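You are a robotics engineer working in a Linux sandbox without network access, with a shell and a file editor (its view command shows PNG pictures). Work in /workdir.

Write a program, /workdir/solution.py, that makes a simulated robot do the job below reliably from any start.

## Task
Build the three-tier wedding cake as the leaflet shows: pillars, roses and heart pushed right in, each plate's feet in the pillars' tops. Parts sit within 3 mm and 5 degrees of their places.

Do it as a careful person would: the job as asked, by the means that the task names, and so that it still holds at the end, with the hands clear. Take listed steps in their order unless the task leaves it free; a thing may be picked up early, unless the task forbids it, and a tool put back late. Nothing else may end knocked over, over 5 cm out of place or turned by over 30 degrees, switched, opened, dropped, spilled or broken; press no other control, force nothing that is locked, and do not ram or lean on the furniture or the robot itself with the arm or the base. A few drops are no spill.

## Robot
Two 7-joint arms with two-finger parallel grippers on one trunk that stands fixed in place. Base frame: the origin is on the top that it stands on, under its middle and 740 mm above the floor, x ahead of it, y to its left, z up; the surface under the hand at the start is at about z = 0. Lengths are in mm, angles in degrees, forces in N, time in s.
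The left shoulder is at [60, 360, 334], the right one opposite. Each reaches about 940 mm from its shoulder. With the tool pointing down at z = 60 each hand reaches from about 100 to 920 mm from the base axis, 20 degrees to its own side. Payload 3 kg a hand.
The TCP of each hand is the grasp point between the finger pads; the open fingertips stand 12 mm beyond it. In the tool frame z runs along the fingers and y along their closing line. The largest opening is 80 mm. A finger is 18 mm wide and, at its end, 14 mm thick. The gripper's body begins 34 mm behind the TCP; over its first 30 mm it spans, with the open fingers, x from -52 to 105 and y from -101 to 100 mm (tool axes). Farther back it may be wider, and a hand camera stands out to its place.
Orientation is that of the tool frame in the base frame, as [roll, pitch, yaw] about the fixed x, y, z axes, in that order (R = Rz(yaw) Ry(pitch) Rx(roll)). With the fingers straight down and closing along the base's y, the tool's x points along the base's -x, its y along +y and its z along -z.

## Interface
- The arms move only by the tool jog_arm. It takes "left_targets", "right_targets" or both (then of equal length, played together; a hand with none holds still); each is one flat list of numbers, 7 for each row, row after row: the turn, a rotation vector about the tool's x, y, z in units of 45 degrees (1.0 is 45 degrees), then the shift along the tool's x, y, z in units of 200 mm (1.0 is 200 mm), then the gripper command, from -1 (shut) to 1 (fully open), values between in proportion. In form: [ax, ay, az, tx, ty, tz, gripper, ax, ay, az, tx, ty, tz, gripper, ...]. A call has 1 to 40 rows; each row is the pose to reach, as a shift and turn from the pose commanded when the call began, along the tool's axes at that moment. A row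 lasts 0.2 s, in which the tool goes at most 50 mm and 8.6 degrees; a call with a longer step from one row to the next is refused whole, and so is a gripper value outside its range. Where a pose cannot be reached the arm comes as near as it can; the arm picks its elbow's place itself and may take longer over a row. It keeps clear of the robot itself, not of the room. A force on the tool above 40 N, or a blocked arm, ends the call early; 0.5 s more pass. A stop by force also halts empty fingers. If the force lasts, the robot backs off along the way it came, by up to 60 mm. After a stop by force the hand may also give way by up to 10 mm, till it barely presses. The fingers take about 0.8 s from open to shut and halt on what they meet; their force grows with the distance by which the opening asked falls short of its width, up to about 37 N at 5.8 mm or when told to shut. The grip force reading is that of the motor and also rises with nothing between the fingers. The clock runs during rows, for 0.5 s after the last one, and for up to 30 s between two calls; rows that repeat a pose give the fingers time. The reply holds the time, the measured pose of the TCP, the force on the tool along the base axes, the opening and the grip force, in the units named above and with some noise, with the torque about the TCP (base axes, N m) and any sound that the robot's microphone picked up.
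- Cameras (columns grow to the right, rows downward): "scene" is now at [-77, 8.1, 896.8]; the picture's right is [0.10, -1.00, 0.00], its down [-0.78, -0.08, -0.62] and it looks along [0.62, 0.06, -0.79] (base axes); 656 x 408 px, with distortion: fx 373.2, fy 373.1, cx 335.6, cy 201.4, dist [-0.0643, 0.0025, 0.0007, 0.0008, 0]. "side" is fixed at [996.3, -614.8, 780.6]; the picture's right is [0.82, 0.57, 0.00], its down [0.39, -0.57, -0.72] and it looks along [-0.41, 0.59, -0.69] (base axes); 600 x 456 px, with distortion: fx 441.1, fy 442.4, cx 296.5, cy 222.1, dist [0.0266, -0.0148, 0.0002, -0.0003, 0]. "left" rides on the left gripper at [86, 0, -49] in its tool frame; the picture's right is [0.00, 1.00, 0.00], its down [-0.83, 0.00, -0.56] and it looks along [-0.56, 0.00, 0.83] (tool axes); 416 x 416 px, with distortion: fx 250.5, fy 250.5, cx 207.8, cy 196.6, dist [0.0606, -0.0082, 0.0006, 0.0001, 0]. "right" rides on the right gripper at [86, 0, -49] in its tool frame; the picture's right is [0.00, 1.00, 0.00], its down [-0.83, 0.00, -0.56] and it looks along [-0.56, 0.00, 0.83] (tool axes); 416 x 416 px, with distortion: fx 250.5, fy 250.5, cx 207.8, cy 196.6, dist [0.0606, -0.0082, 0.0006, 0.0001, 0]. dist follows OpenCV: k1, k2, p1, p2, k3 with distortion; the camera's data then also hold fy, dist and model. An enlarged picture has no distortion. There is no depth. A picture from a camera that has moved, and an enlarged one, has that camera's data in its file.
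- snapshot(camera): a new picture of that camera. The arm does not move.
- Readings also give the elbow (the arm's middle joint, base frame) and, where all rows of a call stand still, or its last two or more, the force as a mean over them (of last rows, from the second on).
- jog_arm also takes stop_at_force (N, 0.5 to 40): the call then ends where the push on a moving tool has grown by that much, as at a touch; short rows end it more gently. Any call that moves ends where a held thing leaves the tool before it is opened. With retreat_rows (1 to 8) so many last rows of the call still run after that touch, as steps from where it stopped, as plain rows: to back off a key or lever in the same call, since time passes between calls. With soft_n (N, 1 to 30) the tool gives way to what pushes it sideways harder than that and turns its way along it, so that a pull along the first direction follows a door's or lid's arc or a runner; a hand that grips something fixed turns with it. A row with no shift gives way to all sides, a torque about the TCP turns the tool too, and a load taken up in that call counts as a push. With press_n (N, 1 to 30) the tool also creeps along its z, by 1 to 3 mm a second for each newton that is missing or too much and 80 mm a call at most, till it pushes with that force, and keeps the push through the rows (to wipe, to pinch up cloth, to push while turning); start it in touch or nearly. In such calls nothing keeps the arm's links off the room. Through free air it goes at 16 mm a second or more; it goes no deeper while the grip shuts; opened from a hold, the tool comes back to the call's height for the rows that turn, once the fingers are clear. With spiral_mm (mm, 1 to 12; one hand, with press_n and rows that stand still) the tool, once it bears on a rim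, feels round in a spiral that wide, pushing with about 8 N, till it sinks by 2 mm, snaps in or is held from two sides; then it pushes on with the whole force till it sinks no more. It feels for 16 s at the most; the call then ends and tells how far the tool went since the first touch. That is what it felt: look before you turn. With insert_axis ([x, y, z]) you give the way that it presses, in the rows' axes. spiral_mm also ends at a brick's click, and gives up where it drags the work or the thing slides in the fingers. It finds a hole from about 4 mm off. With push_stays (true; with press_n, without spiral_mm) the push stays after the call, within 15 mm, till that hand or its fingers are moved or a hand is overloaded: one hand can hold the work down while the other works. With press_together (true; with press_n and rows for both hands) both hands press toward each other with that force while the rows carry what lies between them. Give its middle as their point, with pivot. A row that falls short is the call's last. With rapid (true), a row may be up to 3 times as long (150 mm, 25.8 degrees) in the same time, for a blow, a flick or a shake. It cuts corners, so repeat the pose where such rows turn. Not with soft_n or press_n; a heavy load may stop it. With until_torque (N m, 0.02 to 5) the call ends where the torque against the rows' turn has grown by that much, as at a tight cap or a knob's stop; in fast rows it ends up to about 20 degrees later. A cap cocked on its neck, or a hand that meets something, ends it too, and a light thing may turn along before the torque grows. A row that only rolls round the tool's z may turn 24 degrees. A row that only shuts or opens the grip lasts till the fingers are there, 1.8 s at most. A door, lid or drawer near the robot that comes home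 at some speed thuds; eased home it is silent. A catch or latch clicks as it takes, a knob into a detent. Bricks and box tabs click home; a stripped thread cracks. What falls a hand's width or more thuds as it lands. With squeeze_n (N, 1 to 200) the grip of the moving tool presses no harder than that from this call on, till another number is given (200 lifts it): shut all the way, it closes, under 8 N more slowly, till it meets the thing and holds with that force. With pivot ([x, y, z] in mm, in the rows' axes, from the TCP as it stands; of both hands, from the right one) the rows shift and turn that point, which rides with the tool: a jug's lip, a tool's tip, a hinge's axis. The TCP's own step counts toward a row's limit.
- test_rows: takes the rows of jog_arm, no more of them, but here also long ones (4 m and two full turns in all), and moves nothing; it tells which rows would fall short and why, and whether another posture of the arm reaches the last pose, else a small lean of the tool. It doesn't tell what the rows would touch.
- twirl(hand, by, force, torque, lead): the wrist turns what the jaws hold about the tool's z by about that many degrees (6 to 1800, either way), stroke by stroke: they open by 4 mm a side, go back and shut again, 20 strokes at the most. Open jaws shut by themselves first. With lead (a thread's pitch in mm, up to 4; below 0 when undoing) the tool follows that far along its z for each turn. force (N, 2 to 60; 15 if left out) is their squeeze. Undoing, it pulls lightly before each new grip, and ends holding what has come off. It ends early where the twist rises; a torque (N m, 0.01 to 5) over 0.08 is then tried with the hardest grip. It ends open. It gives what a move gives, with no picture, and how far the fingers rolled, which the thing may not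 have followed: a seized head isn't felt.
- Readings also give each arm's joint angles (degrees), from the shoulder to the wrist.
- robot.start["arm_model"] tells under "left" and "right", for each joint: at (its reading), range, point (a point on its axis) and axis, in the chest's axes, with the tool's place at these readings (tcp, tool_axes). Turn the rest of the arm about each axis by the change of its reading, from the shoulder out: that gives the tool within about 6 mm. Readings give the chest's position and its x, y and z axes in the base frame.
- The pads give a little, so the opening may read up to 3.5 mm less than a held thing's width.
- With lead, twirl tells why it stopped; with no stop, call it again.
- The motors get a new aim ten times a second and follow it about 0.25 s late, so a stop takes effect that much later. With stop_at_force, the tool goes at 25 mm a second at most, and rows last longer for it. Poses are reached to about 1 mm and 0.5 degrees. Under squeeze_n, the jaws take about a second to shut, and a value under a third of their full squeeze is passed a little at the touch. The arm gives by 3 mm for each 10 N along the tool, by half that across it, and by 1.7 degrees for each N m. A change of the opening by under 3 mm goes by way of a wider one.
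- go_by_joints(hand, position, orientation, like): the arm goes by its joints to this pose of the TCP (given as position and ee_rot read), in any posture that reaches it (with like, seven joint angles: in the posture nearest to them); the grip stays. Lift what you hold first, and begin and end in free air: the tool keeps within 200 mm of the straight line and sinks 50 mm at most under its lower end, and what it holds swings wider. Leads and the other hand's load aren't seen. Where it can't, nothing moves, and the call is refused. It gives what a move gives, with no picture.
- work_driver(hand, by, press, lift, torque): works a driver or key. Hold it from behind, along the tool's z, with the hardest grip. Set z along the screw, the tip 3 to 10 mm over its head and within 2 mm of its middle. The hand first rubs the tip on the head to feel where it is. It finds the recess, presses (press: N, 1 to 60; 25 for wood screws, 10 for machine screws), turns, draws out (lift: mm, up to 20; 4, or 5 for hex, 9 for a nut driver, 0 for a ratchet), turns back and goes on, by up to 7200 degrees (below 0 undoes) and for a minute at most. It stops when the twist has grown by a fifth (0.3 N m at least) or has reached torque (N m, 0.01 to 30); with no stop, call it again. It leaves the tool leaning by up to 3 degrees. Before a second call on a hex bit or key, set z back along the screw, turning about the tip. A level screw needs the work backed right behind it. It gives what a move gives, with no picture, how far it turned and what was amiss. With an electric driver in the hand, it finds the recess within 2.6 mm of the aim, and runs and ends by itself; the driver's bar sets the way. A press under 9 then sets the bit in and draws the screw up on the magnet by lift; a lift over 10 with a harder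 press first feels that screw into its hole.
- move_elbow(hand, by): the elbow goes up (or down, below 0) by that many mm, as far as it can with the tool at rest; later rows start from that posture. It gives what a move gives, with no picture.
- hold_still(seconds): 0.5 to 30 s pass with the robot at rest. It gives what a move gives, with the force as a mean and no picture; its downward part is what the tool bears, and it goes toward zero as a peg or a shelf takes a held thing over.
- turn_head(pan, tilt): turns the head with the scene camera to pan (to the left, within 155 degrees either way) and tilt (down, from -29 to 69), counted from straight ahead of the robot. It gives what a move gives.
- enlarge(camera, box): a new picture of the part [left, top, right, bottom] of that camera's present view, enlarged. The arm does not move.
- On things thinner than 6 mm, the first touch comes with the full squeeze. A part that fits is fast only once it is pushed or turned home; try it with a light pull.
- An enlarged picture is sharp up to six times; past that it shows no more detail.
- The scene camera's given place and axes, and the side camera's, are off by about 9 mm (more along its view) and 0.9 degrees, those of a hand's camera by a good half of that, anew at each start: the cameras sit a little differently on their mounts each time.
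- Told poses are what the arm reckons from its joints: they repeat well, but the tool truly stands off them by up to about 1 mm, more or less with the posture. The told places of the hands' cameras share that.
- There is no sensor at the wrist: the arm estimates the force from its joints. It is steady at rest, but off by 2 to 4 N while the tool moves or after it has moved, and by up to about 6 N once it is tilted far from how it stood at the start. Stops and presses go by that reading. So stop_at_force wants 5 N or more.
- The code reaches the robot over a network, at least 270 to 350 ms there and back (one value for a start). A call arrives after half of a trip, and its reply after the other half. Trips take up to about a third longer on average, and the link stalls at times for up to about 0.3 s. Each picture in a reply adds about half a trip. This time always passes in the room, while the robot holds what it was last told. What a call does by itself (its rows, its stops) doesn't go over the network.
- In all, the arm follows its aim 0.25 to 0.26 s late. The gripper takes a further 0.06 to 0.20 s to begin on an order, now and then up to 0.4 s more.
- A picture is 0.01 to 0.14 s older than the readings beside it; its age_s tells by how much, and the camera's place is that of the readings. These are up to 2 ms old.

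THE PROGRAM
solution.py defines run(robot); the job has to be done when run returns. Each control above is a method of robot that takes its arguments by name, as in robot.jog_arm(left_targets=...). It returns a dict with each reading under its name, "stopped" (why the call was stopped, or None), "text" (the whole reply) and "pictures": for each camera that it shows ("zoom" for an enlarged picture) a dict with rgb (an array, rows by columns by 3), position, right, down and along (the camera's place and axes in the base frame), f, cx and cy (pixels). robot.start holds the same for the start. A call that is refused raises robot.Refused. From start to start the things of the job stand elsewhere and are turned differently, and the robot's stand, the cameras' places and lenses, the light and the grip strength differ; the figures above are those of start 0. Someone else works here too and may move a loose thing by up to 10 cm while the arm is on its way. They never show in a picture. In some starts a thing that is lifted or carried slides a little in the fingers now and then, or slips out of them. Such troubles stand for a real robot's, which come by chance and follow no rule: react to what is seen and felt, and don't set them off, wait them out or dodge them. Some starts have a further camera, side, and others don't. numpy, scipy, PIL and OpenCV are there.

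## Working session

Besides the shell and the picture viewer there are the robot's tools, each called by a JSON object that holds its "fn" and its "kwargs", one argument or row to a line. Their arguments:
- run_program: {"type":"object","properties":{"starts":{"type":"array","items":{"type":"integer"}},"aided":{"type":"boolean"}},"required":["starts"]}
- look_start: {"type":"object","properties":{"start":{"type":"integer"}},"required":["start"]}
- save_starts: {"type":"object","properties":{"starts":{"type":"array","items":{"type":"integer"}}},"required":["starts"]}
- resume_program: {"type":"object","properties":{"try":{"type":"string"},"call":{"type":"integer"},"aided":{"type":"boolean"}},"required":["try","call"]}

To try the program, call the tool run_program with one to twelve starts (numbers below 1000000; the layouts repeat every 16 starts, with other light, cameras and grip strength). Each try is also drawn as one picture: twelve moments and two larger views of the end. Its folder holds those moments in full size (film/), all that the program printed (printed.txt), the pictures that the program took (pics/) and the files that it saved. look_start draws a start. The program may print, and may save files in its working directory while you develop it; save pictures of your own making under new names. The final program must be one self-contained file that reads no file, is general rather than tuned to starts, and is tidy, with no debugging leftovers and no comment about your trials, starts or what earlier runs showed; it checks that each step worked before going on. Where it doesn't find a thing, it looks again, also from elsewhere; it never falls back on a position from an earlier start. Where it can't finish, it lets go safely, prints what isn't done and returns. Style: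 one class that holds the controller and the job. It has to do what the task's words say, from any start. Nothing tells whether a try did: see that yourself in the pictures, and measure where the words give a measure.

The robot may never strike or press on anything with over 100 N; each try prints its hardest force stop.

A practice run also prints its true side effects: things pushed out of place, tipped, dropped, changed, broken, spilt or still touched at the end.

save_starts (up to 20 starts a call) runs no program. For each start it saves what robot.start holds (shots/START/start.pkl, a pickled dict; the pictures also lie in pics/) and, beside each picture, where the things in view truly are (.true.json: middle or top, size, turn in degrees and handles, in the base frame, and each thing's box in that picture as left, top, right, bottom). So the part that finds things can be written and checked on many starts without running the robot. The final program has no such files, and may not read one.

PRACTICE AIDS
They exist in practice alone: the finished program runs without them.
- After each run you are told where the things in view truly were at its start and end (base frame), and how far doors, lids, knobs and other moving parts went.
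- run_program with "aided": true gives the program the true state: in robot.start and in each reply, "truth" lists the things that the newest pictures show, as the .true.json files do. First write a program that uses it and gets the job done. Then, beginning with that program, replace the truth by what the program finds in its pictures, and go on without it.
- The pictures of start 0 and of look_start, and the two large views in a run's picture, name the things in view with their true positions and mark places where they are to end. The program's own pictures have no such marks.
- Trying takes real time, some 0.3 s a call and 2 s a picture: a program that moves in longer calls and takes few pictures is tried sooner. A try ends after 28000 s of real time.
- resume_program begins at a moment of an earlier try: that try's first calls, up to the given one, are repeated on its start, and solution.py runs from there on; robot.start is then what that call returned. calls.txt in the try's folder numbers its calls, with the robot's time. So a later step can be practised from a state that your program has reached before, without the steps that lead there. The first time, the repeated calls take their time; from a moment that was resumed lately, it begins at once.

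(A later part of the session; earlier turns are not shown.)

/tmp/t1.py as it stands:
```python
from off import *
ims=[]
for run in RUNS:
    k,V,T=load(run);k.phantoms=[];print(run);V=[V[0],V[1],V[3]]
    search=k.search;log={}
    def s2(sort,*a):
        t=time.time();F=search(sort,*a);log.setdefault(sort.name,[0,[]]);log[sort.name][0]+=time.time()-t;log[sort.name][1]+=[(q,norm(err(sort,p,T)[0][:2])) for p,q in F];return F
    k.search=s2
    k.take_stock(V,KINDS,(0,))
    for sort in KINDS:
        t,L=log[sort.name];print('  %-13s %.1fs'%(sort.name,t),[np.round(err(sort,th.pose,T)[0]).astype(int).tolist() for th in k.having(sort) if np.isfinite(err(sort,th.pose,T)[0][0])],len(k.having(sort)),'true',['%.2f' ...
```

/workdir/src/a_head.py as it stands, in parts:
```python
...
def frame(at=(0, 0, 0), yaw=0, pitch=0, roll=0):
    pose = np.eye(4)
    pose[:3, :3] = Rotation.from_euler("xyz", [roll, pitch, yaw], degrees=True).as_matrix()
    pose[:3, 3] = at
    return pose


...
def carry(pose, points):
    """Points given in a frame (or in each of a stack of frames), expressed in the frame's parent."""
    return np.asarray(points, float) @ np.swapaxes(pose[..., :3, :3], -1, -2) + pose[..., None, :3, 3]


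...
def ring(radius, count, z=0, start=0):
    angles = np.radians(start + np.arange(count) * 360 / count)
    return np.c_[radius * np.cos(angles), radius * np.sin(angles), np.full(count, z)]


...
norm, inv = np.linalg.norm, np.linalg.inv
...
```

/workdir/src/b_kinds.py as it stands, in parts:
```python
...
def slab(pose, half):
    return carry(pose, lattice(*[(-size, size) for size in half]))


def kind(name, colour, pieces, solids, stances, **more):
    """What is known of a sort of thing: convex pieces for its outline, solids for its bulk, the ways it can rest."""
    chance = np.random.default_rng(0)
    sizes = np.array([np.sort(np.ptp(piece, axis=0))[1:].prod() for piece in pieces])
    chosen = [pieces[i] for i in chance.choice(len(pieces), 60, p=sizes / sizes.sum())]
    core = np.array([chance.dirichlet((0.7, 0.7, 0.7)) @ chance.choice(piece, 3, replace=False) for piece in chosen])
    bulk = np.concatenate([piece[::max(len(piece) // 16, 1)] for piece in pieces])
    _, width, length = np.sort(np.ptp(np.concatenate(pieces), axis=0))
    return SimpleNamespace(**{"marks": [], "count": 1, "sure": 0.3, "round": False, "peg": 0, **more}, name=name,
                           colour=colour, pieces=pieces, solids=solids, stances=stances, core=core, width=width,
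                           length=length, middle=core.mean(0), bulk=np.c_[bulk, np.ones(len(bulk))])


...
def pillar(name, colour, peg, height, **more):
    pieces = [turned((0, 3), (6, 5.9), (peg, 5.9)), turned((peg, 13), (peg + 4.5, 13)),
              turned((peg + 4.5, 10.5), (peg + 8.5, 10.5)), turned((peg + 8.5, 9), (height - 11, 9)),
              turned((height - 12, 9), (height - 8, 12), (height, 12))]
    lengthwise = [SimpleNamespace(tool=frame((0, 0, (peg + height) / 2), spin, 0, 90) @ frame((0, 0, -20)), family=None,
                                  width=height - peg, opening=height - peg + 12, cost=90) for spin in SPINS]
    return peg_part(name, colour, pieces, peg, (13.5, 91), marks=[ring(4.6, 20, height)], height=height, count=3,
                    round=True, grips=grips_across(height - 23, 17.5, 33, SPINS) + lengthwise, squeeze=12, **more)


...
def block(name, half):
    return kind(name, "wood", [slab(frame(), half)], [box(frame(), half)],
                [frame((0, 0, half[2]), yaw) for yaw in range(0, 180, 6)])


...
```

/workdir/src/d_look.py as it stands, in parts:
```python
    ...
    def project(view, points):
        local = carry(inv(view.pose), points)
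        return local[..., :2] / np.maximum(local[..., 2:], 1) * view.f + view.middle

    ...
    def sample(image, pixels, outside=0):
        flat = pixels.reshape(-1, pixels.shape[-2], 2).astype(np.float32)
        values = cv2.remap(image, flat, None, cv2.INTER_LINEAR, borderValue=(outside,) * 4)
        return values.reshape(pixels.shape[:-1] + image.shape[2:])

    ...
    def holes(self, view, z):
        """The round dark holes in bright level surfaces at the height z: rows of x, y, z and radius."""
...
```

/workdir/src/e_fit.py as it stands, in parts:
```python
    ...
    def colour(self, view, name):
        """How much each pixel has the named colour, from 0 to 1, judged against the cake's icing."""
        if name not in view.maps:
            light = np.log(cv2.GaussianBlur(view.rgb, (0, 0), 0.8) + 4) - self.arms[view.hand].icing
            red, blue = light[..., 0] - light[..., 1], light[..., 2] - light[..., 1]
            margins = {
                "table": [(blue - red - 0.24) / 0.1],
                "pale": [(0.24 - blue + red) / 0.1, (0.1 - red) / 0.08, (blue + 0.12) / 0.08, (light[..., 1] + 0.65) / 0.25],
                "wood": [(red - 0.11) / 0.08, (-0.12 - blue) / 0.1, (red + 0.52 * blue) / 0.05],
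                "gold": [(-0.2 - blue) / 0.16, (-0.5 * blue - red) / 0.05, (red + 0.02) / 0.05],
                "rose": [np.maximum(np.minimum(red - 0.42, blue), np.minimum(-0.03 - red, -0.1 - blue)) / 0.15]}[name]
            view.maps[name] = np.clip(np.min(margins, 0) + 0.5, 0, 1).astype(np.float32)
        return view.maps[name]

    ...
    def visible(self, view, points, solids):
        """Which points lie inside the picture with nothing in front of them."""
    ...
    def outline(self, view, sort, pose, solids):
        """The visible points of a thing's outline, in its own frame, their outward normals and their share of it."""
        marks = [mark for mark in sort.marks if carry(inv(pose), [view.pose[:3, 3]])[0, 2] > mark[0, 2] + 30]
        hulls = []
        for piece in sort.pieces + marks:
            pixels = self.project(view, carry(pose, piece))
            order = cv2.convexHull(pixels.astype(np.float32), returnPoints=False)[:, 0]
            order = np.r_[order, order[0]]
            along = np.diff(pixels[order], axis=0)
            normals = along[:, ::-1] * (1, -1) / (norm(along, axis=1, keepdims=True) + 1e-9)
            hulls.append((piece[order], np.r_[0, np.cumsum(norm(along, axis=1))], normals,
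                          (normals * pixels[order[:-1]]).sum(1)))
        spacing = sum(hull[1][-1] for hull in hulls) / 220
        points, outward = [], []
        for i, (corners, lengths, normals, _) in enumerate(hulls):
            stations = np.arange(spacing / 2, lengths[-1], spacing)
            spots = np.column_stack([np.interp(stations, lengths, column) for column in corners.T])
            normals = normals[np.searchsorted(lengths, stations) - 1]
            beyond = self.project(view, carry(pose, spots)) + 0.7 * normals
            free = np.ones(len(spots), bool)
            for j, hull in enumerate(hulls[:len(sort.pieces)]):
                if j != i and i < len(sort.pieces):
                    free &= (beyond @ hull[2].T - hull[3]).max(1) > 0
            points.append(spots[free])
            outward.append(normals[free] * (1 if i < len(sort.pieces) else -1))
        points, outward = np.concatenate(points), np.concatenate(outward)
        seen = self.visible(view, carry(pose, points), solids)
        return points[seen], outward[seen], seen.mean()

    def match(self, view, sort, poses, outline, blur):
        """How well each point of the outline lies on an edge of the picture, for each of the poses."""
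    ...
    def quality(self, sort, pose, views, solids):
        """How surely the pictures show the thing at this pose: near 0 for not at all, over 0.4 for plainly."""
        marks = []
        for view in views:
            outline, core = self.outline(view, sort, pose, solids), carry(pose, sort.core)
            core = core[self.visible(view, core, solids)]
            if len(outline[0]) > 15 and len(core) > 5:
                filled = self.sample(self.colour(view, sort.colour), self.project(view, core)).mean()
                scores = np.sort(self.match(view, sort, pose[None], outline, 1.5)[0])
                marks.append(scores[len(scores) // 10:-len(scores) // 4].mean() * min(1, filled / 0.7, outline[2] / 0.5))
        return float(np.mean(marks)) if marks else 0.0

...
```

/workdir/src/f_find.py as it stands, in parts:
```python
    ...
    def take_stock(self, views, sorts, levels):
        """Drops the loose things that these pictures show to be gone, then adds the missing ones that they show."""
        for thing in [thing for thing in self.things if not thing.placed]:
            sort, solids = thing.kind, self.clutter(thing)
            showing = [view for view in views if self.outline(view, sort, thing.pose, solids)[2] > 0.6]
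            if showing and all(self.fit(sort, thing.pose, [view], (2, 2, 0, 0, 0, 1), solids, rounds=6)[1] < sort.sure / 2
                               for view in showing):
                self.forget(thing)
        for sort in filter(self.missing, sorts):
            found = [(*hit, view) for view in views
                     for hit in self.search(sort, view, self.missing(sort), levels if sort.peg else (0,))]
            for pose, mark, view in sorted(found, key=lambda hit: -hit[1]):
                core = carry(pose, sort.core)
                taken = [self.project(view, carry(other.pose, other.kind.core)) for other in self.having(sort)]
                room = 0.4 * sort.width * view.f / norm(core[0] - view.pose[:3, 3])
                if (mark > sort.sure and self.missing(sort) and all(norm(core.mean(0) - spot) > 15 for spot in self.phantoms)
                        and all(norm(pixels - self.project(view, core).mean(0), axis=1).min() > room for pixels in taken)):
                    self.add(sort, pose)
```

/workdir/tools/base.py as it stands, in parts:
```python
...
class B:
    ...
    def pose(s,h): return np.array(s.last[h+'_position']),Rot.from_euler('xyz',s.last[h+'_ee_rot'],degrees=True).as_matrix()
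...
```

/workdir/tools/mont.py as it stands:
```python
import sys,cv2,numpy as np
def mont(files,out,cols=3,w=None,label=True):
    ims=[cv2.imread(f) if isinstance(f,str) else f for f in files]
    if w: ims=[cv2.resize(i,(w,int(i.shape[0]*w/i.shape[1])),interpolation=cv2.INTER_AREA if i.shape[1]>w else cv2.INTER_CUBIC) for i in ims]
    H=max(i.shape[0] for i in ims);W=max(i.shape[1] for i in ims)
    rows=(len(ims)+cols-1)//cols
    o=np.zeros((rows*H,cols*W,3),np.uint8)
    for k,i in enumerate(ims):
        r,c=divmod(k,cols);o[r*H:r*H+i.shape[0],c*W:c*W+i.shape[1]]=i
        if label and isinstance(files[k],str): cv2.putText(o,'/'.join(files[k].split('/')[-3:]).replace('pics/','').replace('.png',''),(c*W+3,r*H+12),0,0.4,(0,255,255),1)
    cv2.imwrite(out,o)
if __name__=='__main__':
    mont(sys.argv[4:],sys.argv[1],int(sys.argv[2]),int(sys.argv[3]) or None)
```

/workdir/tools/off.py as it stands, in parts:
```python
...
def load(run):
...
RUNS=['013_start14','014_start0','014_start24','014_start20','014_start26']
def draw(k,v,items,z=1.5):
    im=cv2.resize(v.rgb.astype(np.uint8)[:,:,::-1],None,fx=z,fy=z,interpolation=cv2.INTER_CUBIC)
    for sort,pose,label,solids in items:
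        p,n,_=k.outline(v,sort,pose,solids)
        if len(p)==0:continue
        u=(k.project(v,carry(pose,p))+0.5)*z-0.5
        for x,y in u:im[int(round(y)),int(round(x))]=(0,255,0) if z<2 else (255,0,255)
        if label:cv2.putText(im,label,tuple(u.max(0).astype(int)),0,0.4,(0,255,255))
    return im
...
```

```bash
cd /workdir; python3 - <<'E'
p='/workdir/src/e_fit.py';s=open(p).read()
s=s.replace('''        marks = [mark for mark in sort.marks if carry(inv(pose), [view.pose[:3, 3]])[0, 2] > mark[0, 2] + 30]
        hulls = []
        for piece in sort.pieces + marks:''','''        faces = [face for face in sort.faces if carry(inv(pose), [view.pose[:3, 3]])[0, 2] > face[0, 2] + 30]
        hulls = []
        for piece in sort.pieces + faces:''')
s=s.replace("outward.append(normals[free] * (1 if i < len(sort.pieces) else -1))","outward.append(normals[free] * (-1 if i >= len(sort.pieces) and sort.peg else 1))")
s=s.replace('''"""The visible points of a thing's outline, in its own frame, their outward normals and their share of it."""''','''"""Visible points on a thing's outline, in its own frame, with their outward normals in the picture."""''')
s=s.replace("        return points[seen], outward[seen], seen.mean()\n","        return points[seen], outward[seen]\n")
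s=s.replace('''"wood": [(red - 0.11) / 0.08, (-0.12 - blue) / 0.1, (red + 0.52 * blue) / 0.05],''','''"wood": [(red - 0.08) / 0.1, (-0.07 - blue) / 0.16, (red + 0.52 * blue) / 0.05],''')
a=s.index("                scores = np.sort(self.match");b=s.index("        return float(np.mean(marks))")
s=s[:a]+'''                scores, normals = self.match(view, sort, pose[None], outline, 1.5)[0], outline[1]
                pinned = np.linalg.eigvalsh(normals.T * np.maximum(scores, 0.01) @ normals)
                typical = np.sort(scores)[len(scores) // 10:-len(scores) // 4].mean()
                marks.append(typical * min(1, filled / 0.7) * min(1, 5 * pinned[0] / pinned[1], len(core) / 18))
'''+s[b:]
open(p,'w').write(s)
p='/workdir/src/b_kinds.py';s=open(p).read()
s=s.replace('"marks": []','"faces": []').replace("marks=[ring(4.6, 20, height)]","faces=[ring(4.6, 20, height)]")
s=s.replace('''[frame((0, 0, half[2]), yaw) for yaw in range(0, 180, 6)])''','''[frame((0, 0, half[2]), yaw) for yaw in range(0, 180, 6)], faces=[slab(frame(), half)[1::2]])''')
open(p,'w').write(s)
p='/workdir/src/f_find.py';s=open(p).read()
s=s.replace("self.outline(view, sort, thing.pose, solids)[2] > 0.6","self.visible(view, carry(thing.pose, sort.core), solids).mean() > 0.6")
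open(p,'w').write(s)
E
sed -i 's/p,n,_=k.outline(v,sort,pose,solids)/p,n=k.outline(v,sort,pose,solids)/' tools/off.py
PYTHONPATH=$PYTHONPATH:tools python3 /tmp/t1.py | grep -E "leaf|block|short|start"
cat > /tmp/t5.py <<'E'
from off import *
for run in RUNS:
    k,V,T=load(run);v=[v for v in V if 'top cake' in v.tag][0];t=[t for t in T if 'top cake' in t['name']][0]
    c=k.holes(v,85);c=c[np.argmin(norm(c[:,:2]-t['centre'][:2],axis=1))];print(run,c,t['centre'],t['yaw'])
    light=np.log(cv2.GaussianBlur(v.rgb,(0,0),0.8)+4)-k.arms[v.hand].icing;red=(light[...,0]-light[...,1]).astype(np.float32)
    best=[]
    for r in np.arange(36,42,.5):
      for z in np.arange(-26,-4,1.):
        for yaw in np.arange(0,60,1.):
          P=ring(r,6,z,yaw);f=(P[:,:2]@(v.pose[:2,3]-c[:2])>0);best.append((k.sample(cv2.GaussianBlur(red,(0,0),2) if not best else R,k.project(v,P[f]+c[:3])).mean(),r,z,yaw)) if best else (best.append((0,0,0,0)),globals().__setitem__('R',cv2.GaussianBlur(red,(0,0),2.5)))
    print('  ',max(best),(t['yaw']+30)%60)
E
PYTHONPATH=$PYTHONPATH:tools python3 /tmp/t5.py
```

```text
013_start14
  leaflet       0.5s [[1, -2, -133]] 1 true ['0.38'] false ['0.07', '0.01']
  pillar block  0.4s [[-2, -1, 0]] 1 true ['0.74', '0.72'] false ['0.06', '0.04']
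  flower block  0.6s [] 1 true ['0.72', '0.13', '0.07', '0.06'] false []
  short pillar  1.0s [[0, 0, -5], [0, 0, -1], [-1, 0, 0]] 3 true ['0.54', '0.52', '0.47', '0.41'] false ['0.36', '0.35']
014_start0
  leaflet       0.5s [[0, -1, -133]] 1 true ['0.48'] false ['0.09', '0.07']
  pillar block  0.4s [[-1, -1, 0]] 1 true ['0.72', '0.69'] false ['0.09', '0.06']
  flower block  0.6s [] 1 true ['0.78', '0.11', '0.11', '0.07'] false []
  short pillar  0.7s [[-1, 0, -1], [0, -1, -1], [5, -3, -24]] 3 true ['0.51', '0.50', '0.47', '0.45'] false ['0.31', '0.20']
014_start24
  leaflet       0.5s [[-2, -1, -133]] 1 true ['0.47'] false ['0.10', '0.02']
  pillar block  0.4s [[-1, 1, 0]] 1 true ['0.82', '0.30'] false ['0.10', '0.09']
  flower block  0.7s [] 1 true ['0.71', '0.18', '0.11', '0.08'] false []
  short pillar  1.1s [[-2, 1, 0], [0, 1, -1], [0, 1, -1]] 3 true ['0.56', '0.54', '0.50', '0.49'] false ['0.36', '0.28']
014_start20
  leaflet       0.5s [[0, 1, -133]] 1 true ['0.99', '0.21'] false ['0.05', '0.05']
  pillar block  0.4s [] 1 true ['0.72', '0.27', '0.12', '0.10'] false []
  flower block  0.6s [] 1 true ['0.62', '0.09', '0.08', '0.07'] false []
  short pillar  1.0s [[1, 0, -1], [0, 1, -1], [1, 1, -1]] 3 true ['0.53', '0.52', '0.51', '0.48'] false ['0.28', '0.20']
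014_start26
  leaflet       0.5s [[-1, 1, -133]] 1 true ['1.09', '0.25'] false ['0.03', '0.02']
  pillar block  0.3s [[-1, -1, 0]] 1 true ['0.66', '0.23'] false ['0.21', '0.11']
  flower block  0.6s [] 1 true ['0.68', '0.10', '0.07', '0.05'] false []
  short pillar  1.1s [[-2, 0, -1], [-1, -1, -1], [0, -1, -1]] 3 true ['0.57', '0.52', '0.50', '0.46'] false ['0.24', '0.16']
013_start14 [ 558.56 -232.92   85.      4.75] [559.0, -233.0, 57.0] 93.0
   (np.float32(0.2567968), np.float64(39.0), np.float64(-9.0), np.float64(3.0)) 3.0
014_start0 [ 517.42 -131.87   85.      4.84] [517.0, -131.0, 57.0] 102.0
   (np.float32(0.26085523), np.float64(41.0), np.float64(-26.0), np.float64(28.0)) 12.0
014_start24 [ 512.66 -113.92   85.      4.87] [513.0, -114.0, 57.0] 81.0
   (np.float32(0.27387455), np.float64(39.0), np.float64(-9.0), np.float64(51.0)) 51.0
014_start20 [ 579.51 -196.11   85.      4.82] [579.0, -197.0, 57.0] 90.0
   (np.float32(0.25385922), np.float64(39.0), np.float64(-9.0), np.float64(0.0)) 0.0
014_start26 [ 581.39 -232.82   85.      4.88] [581.0, -233.0, 57.0] 95.0
   (np.float32(0.26948372), np.float64(39.0), np.float64(-9.0), np.float64(5.0)) 5.0
```

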